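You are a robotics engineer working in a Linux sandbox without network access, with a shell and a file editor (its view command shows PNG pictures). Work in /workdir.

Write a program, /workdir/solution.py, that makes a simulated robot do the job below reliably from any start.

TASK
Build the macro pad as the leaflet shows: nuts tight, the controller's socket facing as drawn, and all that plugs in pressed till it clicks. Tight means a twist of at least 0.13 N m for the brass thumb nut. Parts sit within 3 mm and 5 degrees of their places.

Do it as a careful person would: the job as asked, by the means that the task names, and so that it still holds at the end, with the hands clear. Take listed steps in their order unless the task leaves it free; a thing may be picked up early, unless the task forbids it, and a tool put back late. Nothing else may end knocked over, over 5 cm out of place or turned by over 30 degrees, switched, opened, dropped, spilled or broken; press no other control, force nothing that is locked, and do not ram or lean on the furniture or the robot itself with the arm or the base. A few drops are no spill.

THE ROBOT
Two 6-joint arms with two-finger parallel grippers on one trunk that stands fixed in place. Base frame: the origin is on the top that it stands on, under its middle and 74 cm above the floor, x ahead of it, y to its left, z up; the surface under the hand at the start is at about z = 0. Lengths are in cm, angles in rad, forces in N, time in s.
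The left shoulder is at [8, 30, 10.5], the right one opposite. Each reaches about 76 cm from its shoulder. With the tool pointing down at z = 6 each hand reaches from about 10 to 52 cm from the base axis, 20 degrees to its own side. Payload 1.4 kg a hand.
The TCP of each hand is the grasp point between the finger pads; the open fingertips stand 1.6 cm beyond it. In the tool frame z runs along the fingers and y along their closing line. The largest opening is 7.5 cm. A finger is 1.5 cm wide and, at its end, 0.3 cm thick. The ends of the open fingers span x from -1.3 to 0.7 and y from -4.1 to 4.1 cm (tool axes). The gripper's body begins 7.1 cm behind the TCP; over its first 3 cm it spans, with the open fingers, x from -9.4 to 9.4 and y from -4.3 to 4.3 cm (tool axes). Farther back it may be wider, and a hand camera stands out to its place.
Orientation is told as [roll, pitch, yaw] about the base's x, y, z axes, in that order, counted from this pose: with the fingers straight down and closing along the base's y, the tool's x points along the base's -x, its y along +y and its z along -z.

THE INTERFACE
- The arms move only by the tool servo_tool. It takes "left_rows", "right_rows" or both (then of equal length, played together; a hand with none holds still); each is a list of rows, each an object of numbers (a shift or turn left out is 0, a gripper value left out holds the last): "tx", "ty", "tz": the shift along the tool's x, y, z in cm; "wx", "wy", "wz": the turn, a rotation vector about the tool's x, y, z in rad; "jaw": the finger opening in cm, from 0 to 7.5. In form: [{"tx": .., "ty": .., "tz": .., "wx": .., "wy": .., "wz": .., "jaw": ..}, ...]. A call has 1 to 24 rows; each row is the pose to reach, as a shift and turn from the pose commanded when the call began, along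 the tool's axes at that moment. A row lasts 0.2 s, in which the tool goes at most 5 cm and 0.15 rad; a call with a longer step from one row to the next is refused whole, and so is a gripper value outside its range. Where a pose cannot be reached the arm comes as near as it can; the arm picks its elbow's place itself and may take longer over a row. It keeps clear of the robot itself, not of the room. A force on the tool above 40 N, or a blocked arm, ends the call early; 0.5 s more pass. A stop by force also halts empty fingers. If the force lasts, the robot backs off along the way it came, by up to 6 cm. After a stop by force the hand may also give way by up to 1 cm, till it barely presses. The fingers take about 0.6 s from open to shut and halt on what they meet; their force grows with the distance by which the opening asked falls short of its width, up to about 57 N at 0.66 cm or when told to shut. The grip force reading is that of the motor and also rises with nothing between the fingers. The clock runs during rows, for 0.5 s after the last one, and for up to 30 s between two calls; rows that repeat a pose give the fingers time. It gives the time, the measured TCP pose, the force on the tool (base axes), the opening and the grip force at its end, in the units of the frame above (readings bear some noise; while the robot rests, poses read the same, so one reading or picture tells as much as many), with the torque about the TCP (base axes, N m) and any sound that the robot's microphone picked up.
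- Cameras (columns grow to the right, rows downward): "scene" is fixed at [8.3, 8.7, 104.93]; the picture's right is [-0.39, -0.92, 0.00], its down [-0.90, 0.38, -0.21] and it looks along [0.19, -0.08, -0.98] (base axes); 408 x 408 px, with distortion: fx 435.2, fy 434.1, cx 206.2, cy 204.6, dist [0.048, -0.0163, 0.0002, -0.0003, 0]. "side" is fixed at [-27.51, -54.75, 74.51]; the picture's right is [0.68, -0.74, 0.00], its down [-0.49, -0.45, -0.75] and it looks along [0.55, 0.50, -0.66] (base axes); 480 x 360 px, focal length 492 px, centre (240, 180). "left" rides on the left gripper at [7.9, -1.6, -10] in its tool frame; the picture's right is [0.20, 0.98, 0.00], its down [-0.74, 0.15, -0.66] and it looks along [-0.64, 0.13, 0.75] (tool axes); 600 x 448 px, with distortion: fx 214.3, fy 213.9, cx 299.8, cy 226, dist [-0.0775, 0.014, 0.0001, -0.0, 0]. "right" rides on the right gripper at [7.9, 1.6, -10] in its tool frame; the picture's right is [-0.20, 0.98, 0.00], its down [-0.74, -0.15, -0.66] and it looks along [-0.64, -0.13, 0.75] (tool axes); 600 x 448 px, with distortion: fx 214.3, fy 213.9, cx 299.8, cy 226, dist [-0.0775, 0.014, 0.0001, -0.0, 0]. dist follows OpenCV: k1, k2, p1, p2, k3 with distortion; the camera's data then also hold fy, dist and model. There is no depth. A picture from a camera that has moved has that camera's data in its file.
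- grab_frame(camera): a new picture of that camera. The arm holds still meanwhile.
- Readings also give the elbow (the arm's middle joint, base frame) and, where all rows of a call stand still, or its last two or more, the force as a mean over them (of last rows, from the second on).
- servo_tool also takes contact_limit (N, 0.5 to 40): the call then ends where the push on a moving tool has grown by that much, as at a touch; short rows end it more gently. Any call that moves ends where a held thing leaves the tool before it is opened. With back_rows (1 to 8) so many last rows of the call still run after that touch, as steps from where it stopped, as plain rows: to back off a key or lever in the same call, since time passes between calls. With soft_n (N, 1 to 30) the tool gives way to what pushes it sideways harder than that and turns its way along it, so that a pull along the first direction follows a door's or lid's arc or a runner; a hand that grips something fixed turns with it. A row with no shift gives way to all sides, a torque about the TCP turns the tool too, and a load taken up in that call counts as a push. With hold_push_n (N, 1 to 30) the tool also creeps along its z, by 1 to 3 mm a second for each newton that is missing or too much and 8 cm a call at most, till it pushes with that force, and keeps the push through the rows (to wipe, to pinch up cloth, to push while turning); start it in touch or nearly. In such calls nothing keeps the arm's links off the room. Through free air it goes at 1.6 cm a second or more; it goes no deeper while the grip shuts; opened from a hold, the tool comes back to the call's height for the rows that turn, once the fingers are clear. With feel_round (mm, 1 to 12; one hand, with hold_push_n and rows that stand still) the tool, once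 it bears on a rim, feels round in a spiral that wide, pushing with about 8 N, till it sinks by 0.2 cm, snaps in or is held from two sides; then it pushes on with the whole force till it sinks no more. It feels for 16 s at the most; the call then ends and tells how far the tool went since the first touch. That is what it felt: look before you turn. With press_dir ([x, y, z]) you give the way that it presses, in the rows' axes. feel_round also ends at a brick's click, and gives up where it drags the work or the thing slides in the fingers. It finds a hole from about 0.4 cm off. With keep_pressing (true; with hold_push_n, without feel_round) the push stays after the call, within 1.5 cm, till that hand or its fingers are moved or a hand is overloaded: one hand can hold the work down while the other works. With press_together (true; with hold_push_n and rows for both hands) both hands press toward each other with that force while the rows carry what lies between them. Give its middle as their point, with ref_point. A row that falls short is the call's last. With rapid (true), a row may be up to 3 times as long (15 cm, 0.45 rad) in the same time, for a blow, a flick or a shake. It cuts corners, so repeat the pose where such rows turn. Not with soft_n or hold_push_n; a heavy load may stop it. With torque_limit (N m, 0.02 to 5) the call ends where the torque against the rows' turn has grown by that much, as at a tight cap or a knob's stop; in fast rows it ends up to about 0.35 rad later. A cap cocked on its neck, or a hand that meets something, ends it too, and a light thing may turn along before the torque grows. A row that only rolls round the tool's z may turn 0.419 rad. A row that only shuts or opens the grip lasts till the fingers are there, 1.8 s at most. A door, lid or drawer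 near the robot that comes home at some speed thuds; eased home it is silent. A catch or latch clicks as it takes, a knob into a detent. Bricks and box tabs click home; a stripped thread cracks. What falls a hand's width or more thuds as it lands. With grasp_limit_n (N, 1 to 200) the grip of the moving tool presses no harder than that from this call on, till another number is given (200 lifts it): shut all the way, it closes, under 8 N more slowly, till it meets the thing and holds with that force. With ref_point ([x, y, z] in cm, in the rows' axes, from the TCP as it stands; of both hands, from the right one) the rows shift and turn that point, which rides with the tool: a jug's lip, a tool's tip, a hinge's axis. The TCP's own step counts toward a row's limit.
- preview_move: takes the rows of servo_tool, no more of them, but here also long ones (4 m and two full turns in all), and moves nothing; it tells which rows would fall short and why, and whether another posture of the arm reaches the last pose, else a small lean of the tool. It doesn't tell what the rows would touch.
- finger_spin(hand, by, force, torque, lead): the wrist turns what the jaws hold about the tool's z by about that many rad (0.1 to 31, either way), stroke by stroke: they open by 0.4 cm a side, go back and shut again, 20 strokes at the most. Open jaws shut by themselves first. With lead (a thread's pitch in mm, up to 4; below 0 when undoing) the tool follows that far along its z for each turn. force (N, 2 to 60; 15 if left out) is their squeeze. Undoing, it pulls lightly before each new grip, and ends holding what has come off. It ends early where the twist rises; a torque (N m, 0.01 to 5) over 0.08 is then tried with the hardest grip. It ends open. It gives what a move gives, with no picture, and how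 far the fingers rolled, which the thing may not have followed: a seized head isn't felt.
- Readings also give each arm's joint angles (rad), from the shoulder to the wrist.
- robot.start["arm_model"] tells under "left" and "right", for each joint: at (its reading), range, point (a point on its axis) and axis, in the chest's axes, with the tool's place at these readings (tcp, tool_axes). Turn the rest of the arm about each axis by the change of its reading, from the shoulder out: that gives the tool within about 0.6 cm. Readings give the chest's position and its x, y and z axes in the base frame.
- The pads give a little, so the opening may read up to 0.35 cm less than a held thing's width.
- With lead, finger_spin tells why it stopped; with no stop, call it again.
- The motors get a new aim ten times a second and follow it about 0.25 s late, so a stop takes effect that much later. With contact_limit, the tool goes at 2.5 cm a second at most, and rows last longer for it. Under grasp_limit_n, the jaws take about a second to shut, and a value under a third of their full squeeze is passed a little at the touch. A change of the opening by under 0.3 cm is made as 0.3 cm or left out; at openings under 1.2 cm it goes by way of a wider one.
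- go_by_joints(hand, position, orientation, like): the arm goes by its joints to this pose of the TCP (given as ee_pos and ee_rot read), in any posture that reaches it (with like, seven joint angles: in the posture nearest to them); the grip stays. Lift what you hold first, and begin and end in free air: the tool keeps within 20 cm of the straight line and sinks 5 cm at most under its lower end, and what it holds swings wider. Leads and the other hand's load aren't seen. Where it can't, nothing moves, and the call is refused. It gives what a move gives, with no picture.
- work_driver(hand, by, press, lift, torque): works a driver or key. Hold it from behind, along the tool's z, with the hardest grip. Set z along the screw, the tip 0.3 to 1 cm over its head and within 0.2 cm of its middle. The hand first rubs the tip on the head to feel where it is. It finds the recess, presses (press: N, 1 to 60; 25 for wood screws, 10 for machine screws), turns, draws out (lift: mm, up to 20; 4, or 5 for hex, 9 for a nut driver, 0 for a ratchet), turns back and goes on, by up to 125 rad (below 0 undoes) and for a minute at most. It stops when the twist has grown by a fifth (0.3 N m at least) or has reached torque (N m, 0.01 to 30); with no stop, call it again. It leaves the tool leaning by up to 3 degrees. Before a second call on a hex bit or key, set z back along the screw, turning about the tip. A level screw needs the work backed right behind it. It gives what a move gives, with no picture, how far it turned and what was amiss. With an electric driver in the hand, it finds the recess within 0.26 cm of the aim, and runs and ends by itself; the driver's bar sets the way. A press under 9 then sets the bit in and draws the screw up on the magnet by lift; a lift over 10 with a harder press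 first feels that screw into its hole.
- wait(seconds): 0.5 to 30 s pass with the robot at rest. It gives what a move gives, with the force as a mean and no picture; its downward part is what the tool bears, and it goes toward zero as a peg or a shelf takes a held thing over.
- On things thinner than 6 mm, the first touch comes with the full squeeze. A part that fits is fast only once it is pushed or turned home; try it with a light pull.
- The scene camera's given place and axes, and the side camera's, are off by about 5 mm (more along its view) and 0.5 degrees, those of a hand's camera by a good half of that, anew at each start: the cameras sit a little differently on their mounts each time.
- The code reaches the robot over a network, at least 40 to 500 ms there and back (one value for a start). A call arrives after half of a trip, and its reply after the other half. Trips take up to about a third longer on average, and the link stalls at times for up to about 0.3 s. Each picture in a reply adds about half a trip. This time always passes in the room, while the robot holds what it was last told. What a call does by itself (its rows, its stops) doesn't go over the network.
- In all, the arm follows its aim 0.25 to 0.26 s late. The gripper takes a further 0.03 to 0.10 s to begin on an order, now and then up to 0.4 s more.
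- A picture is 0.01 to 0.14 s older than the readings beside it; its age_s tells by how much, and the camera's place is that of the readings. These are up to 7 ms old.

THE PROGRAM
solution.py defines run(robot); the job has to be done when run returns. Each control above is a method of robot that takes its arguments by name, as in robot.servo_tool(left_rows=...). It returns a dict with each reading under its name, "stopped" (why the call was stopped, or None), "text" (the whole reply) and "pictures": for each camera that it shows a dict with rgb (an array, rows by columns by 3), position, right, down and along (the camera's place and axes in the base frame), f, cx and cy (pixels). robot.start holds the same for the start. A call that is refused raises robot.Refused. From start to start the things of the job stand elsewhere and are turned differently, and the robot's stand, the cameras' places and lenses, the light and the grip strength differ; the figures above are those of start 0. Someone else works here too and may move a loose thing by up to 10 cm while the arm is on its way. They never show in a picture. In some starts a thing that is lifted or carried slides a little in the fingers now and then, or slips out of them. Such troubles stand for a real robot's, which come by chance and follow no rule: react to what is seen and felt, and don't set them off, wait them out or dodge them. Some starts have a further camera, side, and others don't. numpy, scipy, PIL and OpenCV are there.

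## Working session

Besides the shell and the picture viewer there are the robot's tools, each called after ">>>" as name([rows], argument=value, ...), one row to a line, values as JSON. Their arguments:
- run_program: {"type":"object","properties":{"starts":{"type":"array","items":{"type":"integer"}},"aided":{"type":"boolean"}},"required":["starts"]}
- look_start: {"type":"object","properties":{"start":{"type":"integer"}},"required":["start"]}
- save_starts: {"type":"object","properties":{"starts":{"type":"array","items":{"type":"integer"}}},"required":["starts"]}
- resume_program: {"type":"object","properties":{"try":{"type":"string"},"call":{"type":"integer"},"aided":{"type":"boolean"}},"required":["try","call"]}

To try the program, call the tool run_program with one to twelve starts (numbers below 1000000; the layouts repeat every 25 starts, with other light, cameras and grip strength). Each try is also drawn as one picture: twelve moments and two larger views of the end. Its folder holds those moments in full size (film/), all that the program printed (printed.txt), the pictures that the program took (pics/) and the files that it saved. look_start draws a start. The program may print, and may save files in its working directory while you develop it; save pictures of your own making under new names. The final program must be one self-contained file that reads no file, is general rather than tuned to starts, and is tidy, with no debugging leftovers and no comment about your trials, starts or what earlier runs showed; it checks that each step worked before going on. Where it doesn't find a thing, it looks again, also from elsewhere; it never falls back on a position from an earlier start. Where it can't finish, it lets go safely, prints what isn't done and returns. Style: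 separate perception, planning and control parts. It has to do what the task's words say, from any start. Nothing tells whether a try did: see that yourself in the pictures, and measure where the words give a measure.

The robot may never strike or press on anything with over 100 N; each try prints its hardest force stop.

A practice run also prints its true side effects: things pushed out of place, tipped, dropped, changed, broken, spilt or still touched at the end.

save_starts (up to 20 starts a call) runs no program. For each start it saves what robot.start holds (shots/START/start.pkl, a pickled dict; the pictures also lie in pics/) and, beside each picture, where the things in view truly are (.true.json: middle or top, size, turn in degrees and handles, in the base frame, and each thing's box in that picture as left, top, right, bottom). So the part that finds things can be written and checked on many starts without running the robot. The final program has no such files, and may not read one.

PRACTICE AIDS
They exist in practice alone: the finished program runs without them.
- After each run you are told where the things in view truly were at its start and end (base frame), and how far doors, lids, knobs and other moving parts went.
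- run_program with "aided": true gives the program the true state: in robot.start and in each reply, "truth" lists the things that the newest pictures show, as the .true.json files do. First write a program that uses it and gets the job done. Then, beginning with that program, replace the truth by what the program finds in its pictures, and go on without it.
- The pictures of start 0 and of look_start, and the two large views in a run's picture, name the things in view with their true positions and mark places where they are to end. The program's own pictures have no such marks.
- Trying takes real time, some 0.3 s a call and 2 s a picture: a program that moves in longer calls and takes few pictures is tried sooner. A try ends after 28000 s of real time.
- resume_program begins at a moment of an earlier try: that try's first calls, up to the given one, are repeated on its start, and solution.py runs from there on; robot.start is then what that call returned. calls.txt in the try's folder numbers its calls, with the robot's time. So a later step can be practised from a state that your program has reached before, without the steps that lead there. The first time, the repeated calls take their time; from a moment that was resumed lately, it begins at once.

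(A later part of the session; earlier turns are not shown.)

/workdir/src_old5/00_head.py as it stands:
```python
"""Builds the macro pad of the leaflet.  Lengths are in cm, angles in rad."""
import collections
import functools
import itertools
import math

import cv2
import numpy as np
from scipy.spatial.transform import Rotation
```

```bash
cd /workdir; ls; wc -l src/*; cat build.sh mkdev.sh; cat lg.sh
```

```text
__pycache__
build.sh
ck.py
col.py
dev.py
devtail.py
ed.py
fing.py
harness.py
leaf.py
lg.sh
lib.py
mkdev.sh
mkexp.sh
pics
prep.py
rec.py
runs
shots
show.py
snap
solution.py
src
src_old4
src_old5
start0
study1.py
study2.py
study3.py
t.py
t2.py
t2b.py
t3.py
t4.py
tab.py
tmp
toff.py
toff2.py
tpa.py
tparts.py
tpb.py
tpc.py
tplan.py
v
vw.py
    11 src/00_head.py
   106 src/10_geometry.py
   168 src/20_kinematics.py
   202 src/25_kit.py
   256 src/30_view.py
   198 src/32_plates.py
   158 src/33_parts.py
   131 src/34_atlas.py
   248 src/40_scene.py
   200 src/50_room.py
   344 src/55_grasps.py
   136 src/60_arm.py
   208 src/65_handler.py
   298 src/70_job.py
  2664 total
#!/bin/bash
cd /workdir; cat src/*.py > lib.py; python3 -c "import lib"
#!/bin/bash
# ./mkdev.sh "limit=600, stop_on_trouble=True"
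cd /workdir; ./build.sh || exit 1; d=/workdir/snap/$(date +%H%M%S); mkdir -p $d
(cat lib.py; sed "s|^#OPTIONS|OPT.update($1)|" devtail.py) > $d/prog.py
echo "import sys; sys.path.insert(0,'$d')
from prog import run" > solution.py; rm -f tmp/stop; cd tmp; python3 -c "import sys; sys.path.insert(0,'..'); import solution"
#!/bin/bash
# lg.sh run from_call to_call [width] [exclude regex]
awk -v a=$2 -v b=$3 '{c=substr($2,2)+0; if (c>=a && c<=b) print}' runs/$1/log.txt | grep -vE "${5:-zzzz}" | sed -e 's/np.float64//g; s/  */ /g; s/\[ /[/g; s/ \]/]/g; s/true-bel/tb/; s/the commanded pose is now the measured one//; s/.\(_run_module_as_main\|_run_code\|<module>\|attempt\).,//g' | cut -c1-${4:-200}
```

```bash
cd /workdir; cat src/00_head.py src/25_kit.py src/55_grasps.py
```

```text
"""Builds the macro pad of the leaflet.  Lengths are in cm, angles in rad."""
import collections
import copy
import functools
import itertools
import math

import cv2
import numpy as np
from scipy.spatial.transform import Rotation

# ================================================================ the kit, as the leaflet draws it

# The pad's axes: u runs from the controller to the knob, the USB socket faces +v, z is up.
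HALF_LENGTH, HALF_WIDTH = 10.0, 2.8
POST_U, POST_TOP, PAD_TOP = 8.8, 3.2, 3.8
STICK_TOP = 1.2
CONTROLLER_U, KNOB_U = -5.8, 5.4
KEY_U = {"red": -3.25, "yellow": -1.35, "green": 0.55, "blue": 2.45}

# Colours, as ranges of brightness, warmth and greenness (see tones).
SHADES = {
    "grey": ((-1.0, 0.45), (0.11, 0.24), (-0.05, 0.03)),
    "white": ((0.05, 1.2), (0.14, 0.33), (-0.04, 0.04)),
    "cork": ((-0.6, 0.4), (0.62, 0.95), (0.0, 0.11)),
    "orange": ((-0.6, 0.4), (1.0, 1.9), (-0.1, 0.14)),
    "board": ((-1.3, 0.4), (-0.3, 0.25), (0.17, 1.0)),
    "black": ((-3.0, -0.85), (-0.2, 0.35), (-0.12, 0.1)),
    "neutral": ((-3.0, 2.0), (0.12, 0.3), (-0.13, 0.04)),
    "glare": ((0.6, 2.0), (0.15, 1.2), (-0.05, 0.3)),
    "red": ((-1.3, 0.8), (0.55, 1.7), (-0.7, -0.15)),
    "yellow": ((-1.2, 0.9), (0.6, 1.7), (0.15, 0.6)),
    "green": ((-1.4, 0.6), (-0.15, 0.25), (0.22, 0.8)),
    "blue": ((-1.4, 0.5), (-1.3, -0.25), (-0.16, 0.08)),
    "sheen": ((-1.4, 0.9), (-1.3, -0.17), (-0.16, 0.06)),
    "purple": ((-1.5, 0.3), (-0.2, 0.17), (-0.6, -0.13)),
}
NEUTRAL = np.array([0.0, 0.1, 0.0])      # between the table and what has no colour


def rim_samples(u, v, half_u, half_v, corner, inward=False):
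    """Points (u, v) along a rounded rectangle, each with the direction that leads off the plate."""
    rows = []
    for quarter in range(4):
        angle = quarter * math.pi / 2
        out, along = np.array([math.cos(angle), math.sin(angle)]), np.array([-math.sin(angle), math.cos(angle)])
        deep, long = (half_u, half_v) if quarter % 2 == 0 else (half_v, half_u)
        straight = long - max(corner, 0.25)
        if straight > 0.1:
            rows += [np.r_[out * deep + along * t, out] for t in np.linspace(-straight, straight, int(5 * straight) + 2)]
        for turn in (0.39, 1.18) if corner > 0.2 else ():
            slant = out * math.cos(turn) + along * math.sin(turn)
            rows.append(np.r_[out * (deep - corner) + along * (long - corner) + slant * corner, slant])
    return (np.array(rows) + [u, v, 0, 0]) * ([1, 1, -1, -1] if inward else 1)


def slab(half_u, half_v, *heights, u=0.0, v=0.0):
    return np.array([(u + a * half_u, v + b * half_v, z) for z in heights for a in (-1, 1) for b in (-1, 1)])


def disc(radius, *heights):
    return np.array([(radius * math.cos(a), radius * math.sin(a), z) for z in heights
                     for a in np.linspace(0, 2 * math.pi, 24, endpoint=False)])


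class Plate:
    """A layer of the pad.  Its frame's origin is the middle of its top."""

    half_sizes = np.array([HALF_LENGTH, HALF_WIDTH])
    balls = np.array([(u, v, 0, 1.2) for u in np.linspace(-9, 9, 7) for v in (-1.8, 1.8)])

    def __init__(self, name, shade, thickness, windows=(), fittings=(), telltales=(), holed=True):
        self.name, self.shades, self.thickness = name, (shade,), thickness
        self.windows = list(windows)                     # u, half length, half width
        self.fittings = list(fittings)                   # the same and a height, for things that stand on it
        self.telltales = np.array(telltales)             # points that have its shade only if it is turned end for end
        self.turns = 1 if len(telltales) else 2          # in how many ways it looks the same
        self.rest = thickness                            # its frame's height on the table
        self.whole, self.toppled, self.righting = self, [], np.eye(4)
        self.corners = slab(HALF_LENGTH + 0.1, HALF_WIDTH + 0.1, 0, -thickness)
        rims = [rim_samples(0, 0, HALF_LENGTH, HALF_WIDTH, 0.6)]
        rims += [rim_samples(u, 0, half_u, half_v, 0, True) for u, half_u, half_v in windows]
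        rims += [rim_samples(u, 0, 0.3, 0.3, 0.3, True) for u in (-POST_U, POST_U) if holed]
        samples = np.vstack(rims)
        self.points, self.normals = (np.c_[samples[:, i:i + 2], np.zeros(len(samples))] for i in (0, 2))
        self.vague = 1.0 + (np.abs(np.abs(samples[:, 0]) - POST_U) + np.abs(samples[:, 1]) < 0.5)

    def outline(self, seen, rough):
        """Points on the rims; for each, the way off the plate in the picture, its flank's width and its vagueness."""
        pixels = seen(self.points)
        along = unit(seen(self.points + 0.02 * np.cross(UP, self.normals)) - pixels)
        across = np.c_[-along[:, 1], along[:, 0]]
        outward = ((seen(self.points + 0.02 * self.normals) - pixels) * across).sum(1) / 0.02
        across *= np.sign(outward)[:, None]
        flank = np.maximum(((seen(self.points - UP * self.thickness) - pixels) * across).sum(1), 0)
        points = self.points - np.outer(flank > 0, UP) * self.thickness * (1.0 if rough else 0.5)
        return [values[np.abs(outward) > 2.5] for values in (points, across, flank, self.vague)]

    def covers(self, u, v):
        """Whether the plate's top is at these places."""
        inside = (np.abs(u) < HALF_LENGTH) & (np.abs(v) < HALF_WIDTH)
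        for middle, half_u, half_v, *_ in self.windows + self.fittings:
            inside &= (np.abs(u - middle) > half_u) | (np.abs(v) > half_v)
        return inside

    def relief(self, local, margin):
        """How far above its frame's plane it reaches within a margin of these points."""
        return np.max([height * (np.abs(local[..., 0] - u) < half_u + margin) * (np.abs(local[..., 1]) < half_v + margin)
                       for u, half_u, half_v, height in self.fittings] + [0 * local[..., 0]], 0)


BASE = Plate("base", "grey", 0.89, fittings=[(u, 0.3, 0.3, POST_TOP - 0.89) for u in (-POST_U, POST_U)], holed=False)
CORK = Plate("cork sheet", "cork", 0.2)
BOARD = Plate("circuit board", "board", 0.16, fittings=[(CONTROLLER_U, 0.85, 1.6, 0.5), (KNOB_U, 0.6, 0.6, 2.0)],
              telltales=np.vstack([slab(0.15, 0.3, 0.6, u=KNOB_U + 0.2), slab(0.4, 1.45, 0.35, u=CONTROLLER_U)]))
SPACER = Plate("spacer", "white", 0.2, [(0, 7.15, 2.0)])
SWITCH_PLATE = Plate("switch plate", "white", 0.3,
                     [(CONTROLLER_U, 1.0, 1.8), (KNOB_U, 0.75, 0.75)] + [(u, 0.7, 0.7) for u in KEY_U.values()],
                     telltales=np.vstack([slab(0.4, 1.25, 0, u=CONTROLLER_U), slab(0.05, 0.3, 0, u=-3.55)]))
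TOP_FRAME = Plate("top frame", "orange", 0.3, [(0, 7.15, 2.0)])
LAYERS = (BASE, CORK, BOARD, SPACER, SWITCH_PLATE, TOP_FRAME)
LAYER_TOP = dict(zip(LAYERS, np.cumsum([plate.thickness for plate in LAYERS])))
HALF_TURN = flat_pose(yaw=math.pi)


class Part:
    """A small part.  Its frame's origin is the middle of its foot; its axes are the pad's once it is in place."""

    def __init__(self, name, shades, turns, body, trim=(), share=0.4, least=0.55, solids=(), topples=()):
        self.name, self.shades = name, shades      # its own shade, then others that it shows
        self.share = share                         # the least part of it that has its own shade
        self.least = least                         # the least score at which something counts as this part
        self.turns = turns                         # in how many ways it looks the same; 0 if it is round
        self.corners = np.vstack(body)
        self.trim = trim                           # solids on the body that have another colour
        self.solids = solids                       # all of it from the foot up, each solid with its paint
        self.half_sizes, self.rest, self.top = self.corners[:, :2].max(0), 0.0, self.corners[:, 2].max()
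        self.balls = np.array([(0, 0, 0.8, 1.0)])
        self.whole, self.lie, self.righting = self, np.eye(4), np.eye(4)
        self.toppled = [Toppled(self, angle) for angle in topples]

    def relief(self, local, margin):
        return self.top

    def outline(self, seen, rough):
        """The same as a plate's, along the part's silhouette."""
        pixels = seen(self.corners)
        loop = cv2.convexHull(pixels.astype(np.float32), returnPoints=False)[:, 0]
        loop = np.r_[loop, loop[0]]
        edges = np.diff(pixels[loop], axis=0)
        arc = np.r_[0, np.cumsum(np.linalg.norm(edges, axis=1))]
        places = (np.arange(40) + 0.5) * arc[-1] / 40
        points = np.stack([np.interp(places, arc, values) for values in self.corners[loop].T], 1)
        along = unit(edges)[np.clip(np.searchsorted(arc, places) - 1, 0, len(edges) - 1)]
        return points, np.c_[along[:, 1], -along[:, 0]], np.zeros(40), np.ones(40)


class Toppled(Part):
    """A part that has fallen over about its v axis, taken as a thing of its own with a level frame."""

    def __init__(self, part, angle):
        def lie(tilt):
            corners = carry(pose(rotation([0, tilt, 0])), np.vstack([solid for solid, _ in part.solids]))
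            return pose(rotation([0, tilt, 0]), [-(corners[:, 0].max() + corners[:, 0].min()) / 2, 0, -corners[:, 2].min()])

        super().__init__(part.name, part.shades, 1, [carry(lie(angle), solid) for solid, _ in part.solids], solids=part.solids)
        self.whole, self.lie = part, lie(angle)      # the part, and its pose in this frame
        self.roll = min(angle, 1.2)                  # how far a hand turns it back in one go
        self.righting = lie(angle - self.roll) @ inverse(self.lie)


OWN, DARK, LIGHT = 1, 2, 3      # paints
NUT = Part("nut", ("yellow", "glare"), 0, [disc(0.87, 0.3, 1.23), disc(0.8, 1.3)], [disc(0.2, 1.3)], share=0.05)
KNOB = Part("knob", ("black", "neutral"), 0, [disc(1.0, 0, 1.48), disc(0.9, 1.58)], share=0.2, least=0.7)
CONTROLLER = Part("controller", ("blue", "sheen"), 1, [slab(0.9, 1.7, 0.64, 0.8)],
                  [slab(0.42, 0.33, 0.8, 1.1, v=1.45)] + [slab(0.06, 0.8, 0.8, 1.2, u=u) for u in (-0.42, 0.42)]
                  + [slab(0.48, 0.06, 0.8, 1.2, v=v) for v in (-0.74, 0.74)], share=0.1, least=0.4)
DISPLAY_SOLIDS = [(slab(0.2, 0.55, 0, 0.57), DARK), (slab(0.74, 1.49, 0.57, 0.72), OWN), (slab(0.6, 1.27, 0.72, 0.98), DARK)]
DISPLAY = Part("display", ("purple", "neutral", "black"), 2, [solid for solid, _ in DISPLAY_SOLIDS[1:]], share=0.12, least=0.65,
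               solids=DISPLAY_SOLIDS, topples=(0.785,))
SWITCH_BODY = np.vstack([slab(0.775, 0.775, 0.47, 0.57), slab(0.71, 0.71, 0.92), slab(0.59, 0.59, 1.12)])
SWITCH_STEM = disc(0.17, 1.12, 1.5)
SWITCHES = {colour: Part(colour + " switch", (colour,), 4, [SWITCH_BODY], [SWITCH_STEM], topples=(1.68, 2.42),
                         solids=[(slab(0.66, 0.66, 0, 0.47), DARK), (SWITCH_BODY, OWN), (SWITCH_STEM, LIGHT)]) for colour in KEY_U}
CAP_BODY = np.vstack([slab(0.875, 0.875, 0), slab(0.835, 0.835, 0.5), slab(0.655, 0.655, 1.08)])
CAPS = {colour: Part(colour + " keycap", (colour,), 4, [CAP_BODY], [disc(0.38, 1.08)], topples=(1.65, math.pi),
                     solids=[(CAP_BODY, OWN), (disc(0.3, 1.08, 1.09), LIGHT)]) for colour in KEY_U}
PARTS = (NUT, KNOB, CONTROLLER, DISPLAY, *SWITCHES.values(), *CAPS.values())


class Seat:
    """Where a small part goes."""

    def __init__(self, part, layer, u, height, rim, mouth):
        self.part, self.layer = part, layer      # the layer that carries it
        self.place = np.array([u, 0.0, height])
        self.rim = rim                           # how much higher the part stands if it misses the seat
        self.drop = rim - mouth                  # how far it sinks from there once it has found it


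NUT_SEATS = [Seat(NUT, BASE, u, 2.05, 1.15, 0.53) for u in (-POST_U, POST_U)]
PLUG_SEATS = ([Seat(CONTROLLER, BOARD, CONTROLLER_U, 1.25, 0.5, 0.14), Seat(DISPLAY, BOARD, CONTROLLER_U, 2.05, 0.38, 0.16)]
              + [Seat(SWITCHES[colour], SWITCH_PLATE, u, 1.25, 0.5, 0.14) for colour, u in KEY_U.items()]
              + [Seat(CAPS[colour], SWITCH_PLATE, u, 2.42, 0.33, 0.13) for colour, u in KEY_U.items()]
              + [Seat(KNOB, BOARD, KNOB_U, 2.2, 1.05, 0.1)])


def turned_like(thing, frame, other):
    """Of the poses in which a thing looks as it does in the one given, the nearest to another."""
    gap = wrapped(yaw_of(other) - yaw_of(frame))
    return frame @ flat_pose(yaw=gap - wrapped(gap, 2 * math.pi / thing.turns) if thing.turns else gap)


# ================================================================ planning: grasps

HARDEST = 200.0
PLATE_GRIP = 15.0
PLATE_BITE = 0.5          # how far the fingertips reach past the middle of a plate's edge, if the table lets them
NUT_OPENING = 3.2
ALONG, ACROSS = (0.0, math.pi), (math.pi / 2, -math.pi / 2)      # the hand's yaws at which its fingers close along v, along u
PITCHES = (0.0, -0.2, 0.2, -0.4, 0.4, -0.55, 0.55, -0.7, 0.7)

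# For fitting a part: how high over its foot the fingertips end, and the hand's yaws that leave the fingers room on the pad.
FITTING = {NUT: (0.4, ()), KNOB: (0.5, ALONG), CONTROLLER: (0.8, ACROSS), DISPLAY: (0.4, ALONG),
           **{part: (0.84, ALONG) for part in SWITCHES.values()}, **{part: (0.35, ALONG) for part in CAPS.values()}}


class Grasp:
    """A way to hold a thing."""

    def __init__(self, tips, yaw, pitch, width, gap, cost, force=HARDEST, fitting=True, touching=False, first=None):
        self.hand = tool_pose(tips, yaw, pitch) @ shifted(z=-FINGERTIP)      # in the thing's frame
        self.yaw, self.cost, self.force = yaw, cost + 3 * abs(pitch), force
        self.width, self.opening = width, width + gap
        self.fitting = fitting        # whether the thing can be built in as it is held
        self.touching = touching      # whether the fingertips are set on something before they shut
        self.first = first or self    # a wider grasp that first squares the thing up between the fingers

    def sweep(self):
        """Points in the hand's frame that the fingers' ends take up as they come down open and shut."""
        across = (self.width / 2 + 0.35, self.opening / 2 + 0.1, self.opening / 2 + 0.45)
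        along = ((-0.6, 1.4), (0, 1.4), (0.65, 1.4), (-1.2, 0.7), (0.7, 0.7), (-2.4, -0.7), (-0.8, -0.7), (0.7, -0.7), (-3.3, -1.8))
        return np.array([(x, side * y, z) for x, z in along for y in across for side in (-1, 1)])


def fingertips(opening):
    return np.vstack([finger_corners(opening, side)[:4] for side in (-1, 1)])


def plate_grasps(plate, frame, floor):
    """Ways to take a plate: by its long edges, and the circuit board also by its encoder.

    The floor tells how high what lies under the plate is at some points.
    """
    grasps, heavy, lean = [], plate is BASE, math.asin(frame[2, 1])
    for yaw, pitch, u, roll in itertools.product(ALONG, PITCHES, (0, -1, 1) if heavy else (0, -1.6, 1.6, -3.2, 3.2, -4.8, 4.8),
                                                 (0, -lean) if abs(lean) > 0.1 and not heavy else (0,)):
        tips = (PLATE_BITE + HALF_WIDTH * abs(math.sin(roll))) * tool_pose([0, 0, 0], yaw, pitch)[:3, 2]
< truncated lines 259-326 >
...eturn {body: np.vstack([other.arm_balls(postures[other]), other.hand_balls(postures[other])])
                for body, other in zip(self.bodies, self.bodies[::-1])}

    def strain(self, body, hand, opening, load=NO_LOAD):
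        """The cost of working with the hand in this pose and just above it; infinite where that can't be done."""
        gap = self.room.clearance(body, hand, opening, load, self.others[body])
        if gap > 0.1:
            gap = min(gap, self.room.clearance(body, shifted(z=3.5) @ hand, opening, load, self.others[body]))
        if gap <= 0.1:
            return math.inf
        slack = min(body.slack(body.posture(place, 0)).min() for place in (hand, shifted(z=3.5) @ hand))
        return 1.5 * max(1.5 - gap, 0) + 4 * max(0.2 - slack, 0) if slack > 0.04 else math.inf

    def obstruction(self, thing, frame, grasps):
        """For each grasp on a thing at this pose, the cost of what is or may be in the fingers' way."""
        points = np.array([carry(frame @ grasp.hand, grasp.sweep()) for grasp in grasps])
        struck = (points[..., 2] < self.scene.heights(points, 0.15, (thing,))) & (points[..., 2] > 0)
        unsure = (points[..., 2] < 1.8) & ~self.scene.vacant(points)
        strange = unsure & (points[..., 2] < STICK_TOP + 0.1) & self.scene.occupied(points, thing, frame)
        return 0.05 * unsure.sum(1) + 0.35 * strange.sum(1) + 3.0 * struck.any(1) + 0.5 * struck.sum(1)

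    def repetition(self, hand):
        """The cost of going for something as a hand has before: with the fingers at the same spots, or in the same pose."""
        near = [old for old in self.tried if distance(hand, old) < 0.8 and abs(hand[:3, 1] @ old[:3, 1]) > 0.9]
        return sum(0.8 + 0.8 * (norm(turn_vector(inverse(hand) @ old)) < 0.15) for old in near)

    def moves(self, thing, frame, landings):
        """All the ways to take a thing at this pose to one of its landings."""
        def floor(points):
            tops = self.scene.heights(points, 0.1, (thing,) + PARTS)
            return tops * (tops < points[..., 2] + PLATE_BITE + 0.3)

        for grasp in plate_grasps(thing, frame, floor) if thing in LAYERS else part_grasps(thing):
            for body in self.bodies:
                if body.posture(frame @ grasp.hand) is not None:
                    cost, target = min(landings(body, grasp), key=lambda landing: landing[0], default=(math.inf, None))
                    if cost < math.inf:
                        cost += grasp.cost + self.strain(body, frame @ grasp.first.hand, grasp.first.opening)
                    if cost < math.inf:
                        yield Move(cost, body, grasp, target)

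    def ranked(self, thing, frame, landings):
        """Those moves, the safest first."""
        moves = list(self.moves(thing, frame, landings))
        if not moves:
            return []
        costs = self.obstruction(thing, frame, [move.grasp.first for move in moves])
        costs += [self.repetition(frame @ move.grasp.hand) for move in moves]
        return sorted((move._replace(cost=move.cost + cost) for move, cost in zip(moves, costs)), key=lambda move: move.cost)

    def viewpoints(self, body, lens, opening, thing, held, hand):
        """Poses near one over the pad from which the camera sees the pad past the plate in the hand, the best first."""
        plate, pad, load = self.scene.top, self.scene.pad, carry_balls(held, thing.balls)
        points = carry(self.scene.marks[plate].frame, plate.points)
        sides = ((plate.normals[:, 1] > 0.9, 25), (plate.normals[:, 1] < -0.9, 25), (np.abs(plate.normals[:, 0]) > 0.9, 8))
        free = cv2.erode(beside_gripper(lens, body, opening, carry(held, thing.corners)), np.ones((17, 17)), borderValue=0)
        back, options = pad[:3, 0] * np.sign(pad[:3, 0] @ hand[:3, 0]), []
        for along, across in itertools.product((2.5, 5.0, 0.0), (6.5, -6.5, 8.0, -8.0, 5.0, -5.0)):
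            spot = raised(body, shifted(*along * back + across * pad[:3, 1]) @ hand, 7.5)
            gap, camera = self.room.clearance(body, spot, opening, load, self.others[body]), spot @ body.camera_in_hand()
            if gap > 0 and carry(spot, load[:, :3])[:, 2].min() > PAD_TOP + 0.8:
                shown = sample(free, lens.project(carry(inverse(camera), points)), cv2.INTER_NEAREST, cv2.BORDER_CONSTANT)
                worth = shown * np.minimum(level_sharpness(lens, camera, points) / 10, 1) ** 2
                options.append((sum(min(worth[side].sum() / enough, 1) for side, enough in sides)
                                + 0.3 * min(gap, 1.5) - 0.03 * distance(spot, hand), spot))
        return [spot for _, spot in sorted(options, key=lambda option: -option[0])]

    def stack_landings(self, plate, pad):
        """A plate's poses on the stack, in the pad's frame."""
        def landings(body, grasp):
            for turn in (np.eye(4), HALF_TURN)[:plate.turns]:
                target = shifted(z=LAYER_TOP[plate]) @ turn
                hand = pad @ target @ grasp.hand
                cost = self.strain(body, shifted(z=0.7) @ hand, grasp.opening)
                if cost < math.inf:
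                    points = carry(shifted(z=0.4) @ hand, grasp.sweep())
                    yield cost + 3.0 * (points[:, 2] < self.scene.heights(points, 0.15, (plate, self.scene.top, BASE))).any(), target
        return landings

    def stroke(self, body, seat, pad):
        """The least and the greatest yaw between which a hand can turn a nut."""
        place = carry(pad, seat.place + [0, 0, 0.5 + FINGERTIP])
        away = place[:2] - body.chain.foot
        yaws = math.atan2(away[1], away[0]) + np.arange(-1.95, 2.0, 0.15)
        easy = [self.strain(body, tool_pose(place, yaw), NUT_OPENING) < 1.4 for yaw in yaws]
        runs = [[yaw for yaw, _ in run] for good, run in itertools.groupby(zip(yaws, easy), lambda pair: pair[1]) if good]
        run = max(runs, key=len, default=[0.0])
        spare = max(run[-1] - run[0] - 2.9, 0) / 2
        return run[0] + spare, run[-1] - spare

    def approaches(self, body, seat, pad):
        """The yaws on the pad at which a hand can serve a seat, each with its cost."""
        if seat.part is NUT:
            low, high = self.stroke(body, seat, pad)
            return [(4 / (high - low) - 1.3, high - yaw_of(pad))] if high - low > 1.4 else []
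        tips = seat.place + [0, 0, FITTING[seat.part][0] + FINGERTIP]
        costs = [(self.strain(body, pad @ tool_pose(tips, yaw), 3.5), yaw) for yaw in FITTING[seat.part][1]]
        return [(cost + 0.3 * (yaw != 0), yaw) for cost, yaw in costs if cost < math.inf]

    def seat_landings(self, seat, pad):
        """A small part's poses in its seat, in the pad's frame."""
        approaches, turns = {body: self.approaches(body, seat, pad) for body in self.bodies}, seat.part.turns

        def landings(body, grasp):
            return [(cost, flat_pose(*seat.place, yaw - grasp.yaw)) for cost, yaw in approaches[body]
                    if grasp.fitting and (turns == 0 or abs(wrapped(yaw - grasp.yaw, 2 * math.pi / turns)) < 0.1)]
        return landings

    def crowds(self, pad):
        """Whether a pad that stands here is where a hand has to lean out to take a part from beside its arm's foot."""
        offsets = [(frame, frame[:2, 3] - body.chain.foot) for thing, frame in self.scene.things() if thing in PARTS for body in self.bodies]
        return any(over(BASE, pad, frame[:3, 3] + np.r_[9 * unit(away), 0], 7.5)[0] for frame, away in offsets if norm(away) < 9.8)

    def hardship(self, pad):
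        """The cost of the worst seat of a pad that stands here."""
        worst = 2.0 * self.crowds(pad)
        for seat in NUT_SEATS + [PLUG_SEATS[i] for i in (0, 2, 5, -1)]:
            costs = [cost for body in self.bodies for cost, _ in self.approaches(body, seat, pad)]
            worst = max(worst, min(costs, default=math.inf))
            if worst == math.inf:
                break
        return worst

    def pad_on(self, base):
        """The pad's frame on a base at this pose, turned the way that is less work."""
        def work(pad):
            jobs = [(plate, self.stack_landings(plate, pad)) for plate in (BOARD, SWITCH_PLATE)]
            jobs.append((CONTROLLER, self.seat_landings(PLUG_SEATS[0], pad)))
            known = [(thing, self.scene.whereabouts(thing), landings) for thing, landings in jobs]
            return self.hardship(pad) + sum(min([move.cost for move in self.moves(*job)] + [4.0 if job[0] in LAYERS else 1.5])
                                            for job in known if job[1] is not None)
        return min((levelled(base, 0), levelled(base, 0) @ HALF_TURN), key=work)

    def free_places(self, thing, frame, margin):
        """Poses on the table with bare table all round, the handiest first."""
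        grid = Grid(1.0, (0, 48), (self.scene.table_end, self.scene.kit_end))
        points = grid.points(0.7)
        free = self.scene.vacant(points) | over(thing, frame, points, 1.0)[0] & (frame[2, 3] < thing.rest + 0.3)
        free = (free & (self.scene.heights(points, 0.5, (thing,) if thing in LAYERS else ()) == 0)).astype(np.uint8)
        reach = np.min([np.abs(np.linalg.norm(points[..., :2] - body.chain.foot, axis=-1) - 28) for body in self.bodies], 0)
        costs = 0.05 * np.maximum(reach - 5, 0) + 0.04 * np.linalg.norm(points[..., :2] - frame[:2, 3], axis=-1)
        costs += 0.15 * np.maximum(18 - np.hypot(grid.x, grid.y), 0) + 0.1 * np.maximum(self.scene.table_end + 12 - grid.y, 0)
        window, places = Grid(1.0, (-13, 14), (-13, 14)).points(0), []
        for turn in np.arange(-11, 13) * math.pi / 12 if thing in LAYERS else np.arange(-5, 7) * math.pi / 6:
            yaw = yaw_of(frame) + turn
            footprint = over(thing, flat_pose(yaw=yaw), window, margin)[0].astype(np.uint8)
            cells = np.argwhere(cv2.erode(free, footprint, borderValue=0))
            places += [(costs[i, j] + 0.1 * abs(turn), i, j, yaw) for i, j in cells if thing in LAYERS or i % 2 == j % 2 == 0]
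        return [flat_pose(grid.x[i, j], grid.y[i, j], thing.rest, yaw) @ thing.righting for _, i, j, yaw in sorted(places)]

    def shelves(self, thing):
        """A plate's poses on top of the loose plates that are needed after it."""
        later = LAYERS[LAYERS.index(thing) + 1:] if thing in LAYERS[1:] else ()
        return [mark.frame @ shifted(z=thing.thickness) @ turn for plate, mark in self.scene.marks.items() for turn in (np.eye(4), HALF_TURN)
                if plate in later and not plate.fittings and tilt_of(mark.frame) < 0.03 and self.scene.lying_on(plate) is None]

    def onto_table(self, thing, frame, holds, useful):
        """The first of these moves that can end on a free place of the table that is useful; None if none can."""
        roomy, tight = (self.free_places(thing, frame, margin) for margin in ((1.6, 1.0) if thing in LAYERS else (2.6, 1.8)))
        useless = np.full((1, 4, 4), math.inf)
        for most, places in ((1.0, roomy), (1.0, tight), (1.0, self.shelves(thing)), (2.2, roomy + tight)):
            for target in places:
                if (np.abs(useless - target) < [0.2, 0.2, 0.2, 1.5]).all((1, 2)).any():
                    continue
                for move in holds:
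                    hand, load = target @ move.grasp.hand, carry_balls(inverse(move.grasp.hand), thing.balls)
                    if all(distance(hand, old) > 5 for old in self.shunned) and self.strain(move.body, hand, move.grasp.opening, load) < most:
                        if useful(target):
                            return move._replace(target=target)
                        useless = np.vstack([useless, [target]])
                        break
        return None

    def aside(self, thing, frame, useful):
        """A move that puts a thing on a free place of the table that is useful; None if there is none."""
        moves = self.ranked(thing, frame, lambda body, grasp: [(0.0, None)])
        holds = [move for body in self.bodies for move in [move for move in moves if move.body is body][:2]]
        return self.onto_table(thing, frame, [move for move in moves if any(move is hold for hold in holds)
                                              and move.cost < moves[0].cost + 2.5], useful)

    def leads_to(self, thing, landings):
        """Tells of a place whether a thing can be taken from there straight to one of its landings."""
        return lambda place: any(move.cost < 1.5 for move in self.moves(thing, place, landings))

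    def inward(self, thing, frame):
        """A move that brings a thing nearer to where both hands reach; None if there is none."""
        return self.aside(thing, frame, lambda place: abs(place[1, 3]) < abs(frame[1, 3]) - 4 and 18 < place[0, 3] < 36)

    def next_move(self, thing, frame, landings):
        """The next move on a thing's way to one of its landings, and whether it is the last."""
        moves = self.ranked(thing, frame, landings)
        if moves and moves[0].cost < 3.2:
            return moves[0], True
        relay = self.aside(thing, frame, self.leads_to(thing, landings))
        if moves and (relay is None or relay.cost + 1.5 > moves[0].cost):
            return moves[0], True
        return relay or self.inward(thing, frame), False

    def clearing(self, thing, frame):
        """A move that gets a plate out of the way, or rights a toppled part; None if there is none."""
        stacked = thing in LAYERS and self.scene.top
        handy = stacked and self.aside(thing, frame, self.leads_to(thing, self.stack_landings(thing, self.scene.pad)))
        return handy or self.aside(thing, frame, lambda place: True)

    def resiting(self, base):
        """A move that brings the base to where the hands can work better; None if it had best stay."""
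        def hardship(place):
            return min(self.hardship(levelled(place, 0) @ turn) for turn in (np.eye(4), HALF_TURN))

        here = hardship(base) if tilt_of(base) < 0.035 and base[2, 3] < BASE.rest + 0.3 else math.inf
        if here < 1.5:
            return None
        move = self.aside(BASE, base, lambda place: not self.crowds(place) and self.hardship(levelled(place, 0)) < 0.8)
        return move if move or here < math.inf else self.aside(BASE, base, lambda place: hardship(place) < math.inf)


class SeatSearch:
    """Where a seat may be, given the places at which the part has not sunk into it."""

    def __init__(self, middle):
        span = np.arange(-0.6, 0.61, 0.03)
        self.places = np.stack(np.meshgrid(span, span), -1) + middle
        square = span ** 2 + span[:, None] ** 2
        self.chance = sum(np.exp(-square / (2 * spread ** 2)) / spread ** 2 for spread in (0.08, 0.18))

    def missed(self, place):
        self.chance *= 1 - 0.85 * np.exp(-(np.linalg.norm(self.places - place, axis=-1) / 0.1) ** 4)

    def best(self):
        return self.places.reshape(-1, 2)[cv2.GaussianBlur(self.chance, (0, 0), 2.5).argmax()]
```

```bash
cd /workdir; sed -n 42,118p src/55_grasps.py; cat src/60_arm.py
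```

```text
    grasps, heavy, lean = [], plate is BASE, math.asin(frame[2, 1])
    for yaw, pitch, u, roll in itertools.product(ALONG, PITCHES, (0, -1, 1) if heavy else (0, -1.6, 1.6, -3.2, 3.2, -4.8, 4.8),
                                                 (0, -lean) if abs(lean) > 0.1 and not heavy else (0,)):
        tips = (PLATE_BITE + HALF_WIDTH * abs(math.sin(roll))) * tool_pose([0, 0, 0], yaw, pitch)[:3, 2]
        grasps.append(Grasp(tips, yaw, pitch, 2 * HALF_WIDTH * math.cos(roll) - 0.05, 1.25, (1.0 if heavy else 0.3) * abs(u) + 8 * abs(roll),
                            HARDEST if heavy else PLATE_GRIP))
        grasps[-1].hand = pose(rotation([roll, 0, 0]), [u, 0, -plate.thickness / 2]) @ grasps[-1].hand
    tips = np.array([[carry(frame @ grasp.hand, fingertips(opening)) for opening in (grasp.opening, grasp.width)] for grasp in grasps])
    for grasp, (opened, shut) in zip(grasps, (tips[..., 2] - floor(tips)).min(-1)):
        rise = max(-opened, -shut, 0)
        grasp.hand = shifted(z=rise / frame[2, 2]) @ grasp.hand
        grasp.touching = opened + rise < 0.15
        grasp.cost += (2 if grasp.touching else 9) * rise + 4 * (rise > PLATE_BITE + 0.05)
    if plate is BOARD:
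        grasps += [Grasp([KNOB_U, 0, 0.17 + 0.4 * abs(pitch)], yaw, pitch, 1.15, 1.2, 0.8)
                   for yaw in ALONG + ACROSS for pitch in (0, -0.2, 0.2, -0.4)]
    return grasps


def righting_grasps(form):
    """Ways to take a toppled part: with the hand leaning one way, so that it leans the other way once the part is righted."""
    grasps, body = [], next(carry(form.lie, solid) for solid, paint in form.solids if paint == OWN)
    for yaw, extra in itertools.product(ALONG, (0, 0.12, -0.12, 0.25, -0.25)):
        lean = form.roll / 2 + extra
        tips = (body.min(0) + body.max(0)) / 2 - 0.2 * np.array([math.sin(lean), 0, math.cos(lean)])
        tips[2] = max(tips[2], 0.15 + 0.6 * math.sin(lean))
        grasps.append(Grasp(tips, yaw, lean * math.cos(yaw), 2 * form.half_sizes[1] - 0.12, 1.1, 6 * abs(extra) - 3 * lean, fitting=False))
    return grasps


@functools.cache
def part_grasps(part):
    """Ways to take a small part: upright ones with which it can be fitted, and any with which it can be moved."""
    if part not in PARTS:
        return righting_grasps(part)
    grasps, tips = [], [0, 0, FITTING[part][0]]
    for yaw in ALONG + ACROSS if part.turns else np.arange(-11, 13) * math.pi / 12:
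        width = 2 * part.half_sizes[0 if yaw in ACROSS else 1] - 0.12
        tippy = part is DISPLAY and yaw in ACROSS      # it stands on a narrow plug, and a push from the side topples it
        if part is CONTROLLER and yaw in ACROSS:       # by the header on its board
            grasps.append(Grasp(tips, yaw, 0, 0.89, 0.5, 0, touching=True, first=Grasp([0, 0, 0.35], yaw, 0, width, 1.0, 0, PLATE_GRIP)))
        elif part is not CONTROLLER and not tippy:
            flange = 0.09 * (part in SWITCHES.values())      # a switch is held above it
            grasps.append(Grasp(tips, yaw, 0, width - flange, 1.0 + flange, 0))
        sides = [(yaw, width - 0.07, 4.0) if tippy else (yaw, width, 0.3 * width)]
        sides += [(yaw + math.pi / 4, 1.38 * width, 2.0)] * (part.turns == 4)      # or by two corners
        grasps += [Grasp([0, 0, 0.3 + 0.55 * abs(pitch)], turn, pitch, span, 1.1, cost, fitting=False)
                   for turn, span, cost in sides for pitch in PITCHES]
    return grasps


# ================================================================ planning: moves

Move = collections.namedtuple("Move", "cost body grasp target")


class Planner:
    """Chooses the arm, the grasp and the place for each move.

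    Where a thing may go is given as its landings: a function of an arm's body and a grasp that lists (cost, pose).
    """

    def __init__(self, room, bodies):
        self.room, self.scene, self.bodies = room, room.scene, bodies
        self.tried = []      # poses in which a hand has gone for something
        self.shunned = []    # poses in which a hand could not put something down

    def others(self):
        """For each arm's body, the balls of the other arm as it waits."""
        postures = {body: body.posture(self.room.parking(body), 0) for body in self.bodies}
        return {body: np.vstack([other.arm_balls(postures[other]), other.hand_balls(postures[other])])
                for body, other in zip(self.bodies, self.bodies[::-1])}

    def strain(self, body, hand, opening, load=NO_LOAD):
        """The cost of working with the hand in this pose and just above it; infinite where that can't be done."""
        gap = self.room.clearance(body, hand, opening, load, self.others[body])
# ================================================================ control: one arm

ROW_KEYS = ("tx", "ty", "tz", "wx", "wy", "wz")


class Trouble(Exception):
    """A step did not work."""


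class NoWay(Trouble):
    """A hand can't get to a pose."""


class Arm:
    """One arm, moved to true poses of its hand."""

    def __init__(self, robot, side):
        self.robot, self.side = robot, side
        self.body = Body(side, robot.start)
        self.other = None
        self.thing = self.grasp = self.held = None      # what it holds, how, and that thing's pose in the hand's frame
        self.clicks = 0                                 # how many were heard during its moves, less the pops that undo one
        self.fell_short = False                         # whether its last move ended at a row that was out of reach
        self.table_colour = None
        self._note(robot.start)

    def _note(self, reply):
        self.reading, self.opening = read_pose(reply, self.side), reply[self.side + "_width"]
        self.squeeze = reply[self.side + "_finger_force"]

    @property
    def hand(self):
        return self.body.hand(self.reading)

    @property
    def load(self):
        return carry_balls(self.held, self.thing.balls) if self.thing else NO_LOAD

    def grips(self):
        """Whether the fingers stand as far apart as they do on the thing of its grasp."""
        return abs(self.opening - self.grasp.width) < 0.25

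    def balls(self):
        joints = self.body.joints(self.reading)
        return np.vstack([self.body.arm_balls(joints), self.body.hand_balls(joints),
                          carry_balls(self.hand, finger_balls(self.opening))])

    def view_of(self, picture):
        balls = np.vstack([self.body.arm_balls(self.body.joints(self.reading)), self.other.balls(), MAST])
        view = View(picture, self.body, self.reading, self.opening, balls, self.table_colour)
        self.table_colour = view.table
        return view

    def look(self):
        return self.view_of(self.robot.grab_frame(camera=self.side)["pictures"][self.side])

    def play(self, rows, **options):
        """Plays rows; True if a limit on the torque ended them."""
        try:
            reply = self.robot.servo_tool(**{self.side + "_rows": rows}, **options)
        except self.robot.Refused as refusal:
            raise Trouble(f"a move was refused: {refusal}")
        self._note(reply)
        self.fell_short = "out of reach" in reply["text"]
        heard = " ".join(line for line in reply["text"].splitlines() if "heard" in line)
        self.clicks += heard.count("snap") + heard.count("click") - heard.count("pop")
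        if self.thing and not self.grips():
            raise Trouble(f"the {self.thing.name} has slipped")
        if "leant" in reply["text"]:
            raise Trouble("the arm has met something")
        if reply["stopped"] and not ("torque_limit" in options and "torque" in reply["stopped"]):
            raise Trouble(reply["stopped"])
        return bool(reply["stopped"])

    def _row(self, reading, jaw):
        row = dict(zip(ROW_KEYS, twist_of(inverse(self.reading) @ reading).tolist()))
        return row if jaw is None else dict(row, jaw=float(jaw))

    def follow(self, hands, jaw=None, stride=4.2, **options):
        """Moves the hand through these poses; the fingers go to the jaw once it has reached the first."""
        steps, last = [], self.reading
        for index, goal in enumerate(map(self.body.reading_for, hands)):
            gap = twist_of(inverse(last) @ goal)
            count = math.ceil(max(norm(gap[:3]) / stride, norm(gap[3:]) / 0.146, 0.5))
            steps += [(blend(last, goal, (i + 1) / count), jaw if index else None) for i in range(count)]
            last = goal
        shortfalls = 0
        while steps:
            gap = twist_of(inverse(self.reading) @ steps[0][0])
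            count = math.ceil(max(norm(gap[:3]) / 4.9, norm(gap[3:]) / 0.148))
            steps[:0] = [(blend(self.reading, steps[0][0], i / count), None) for i in range(1, count)]
            count = next((i for i, (step, _) in enumerate(steps[:24]) if norm(turn_vector(inverse(self.reading) @ step)) > 3.0), 24)
            self.play([self._row(*step) for step in steps[:count]], **options)
            misses = [norm(twist_of(inverse(self.reading) @ step) * [1, 1, 1, 5, 5, 5]) for step, _ in steps[:count]]
            reached = np.argmin(misses) if self.fell_short else len(misses) - 1
            steps, shortfalls = steps[reached + 1:], shortfalls + self.fell_short
            if misses[reached] > 4.5 or shortfalls > 12:
                raise Trouble("the arm did not get there")

    def may_follow(self, hands):
        """Whether the robot's own check finds the arm clear of the robot on the way through these poses."""
        rows = [self._row(self.body.reading_for(hand), None) for hand in hands]
        return "robot's body" not in self.robot.preview_move(**{self.side + "_rows": rows})["text"]

    def miss(self, hand, lever=3.0):
        """How far the hand is from a pose, counting a turn by what it does at the lever's end."""
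        gap = twist_of(inverse(self.hand) @ hand)
        return math.hypot(norm(gap[:3]), lever * norm(gap[3:]))

    def settle(self, hand, within=0.12, lever=3.0, tries=3):
        """Corrects the hand's pose till it is near enough."""
        for _ in range(tries):
            if self.miss(hand, lever) > within:
                self.follow([hand], stride=1.5)

    def set_jaw(self, opening, **options):
        self.play([{"jaw": float(opening)}], **options)

    def press(self, force, twist=0.0):
        """Goes straight down till the hand pushes with this force, twisting to and fro meanwhile."""
        rows = [{"wz": twist * way} for way in (0, 1, 1, -1, -1, 0)] if twist else [{}] * 4
        self.play(rows, hold_push_n=force, press_dir=(-self.hand[2, :3]).tolist())

    def nudge(self, shifts):
        """Shifts the hand's aim, one row for each shift (base axes, all from the present aim)."""
        self.play([dict(zip(ROW_KEYS, (self.hand[:3, :3].T @ shift).tolist())) for shift in np.array(shifts, float)])

    def twirl(self, place, yaw, jaw, step, **options):
        """Sets the fingers, then turns the upright hand at a place to a yaw; True if a limit on the torque ended that."""
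        start = hand_yaw(self.hand)
        turn = wrapped(yaw - start)
        hands = [tool_pose(place, start + turn * share) for share in np.linspace(0, 1, math.ceil(abs(turn) / step) + 1)[1:]]
        pause = [] if jaw is None else [{"jaw": jaw}] * 3
        return self.play(pause + [self._row(self.body.reading_for(hand), None) for hand in hands], **options)
```

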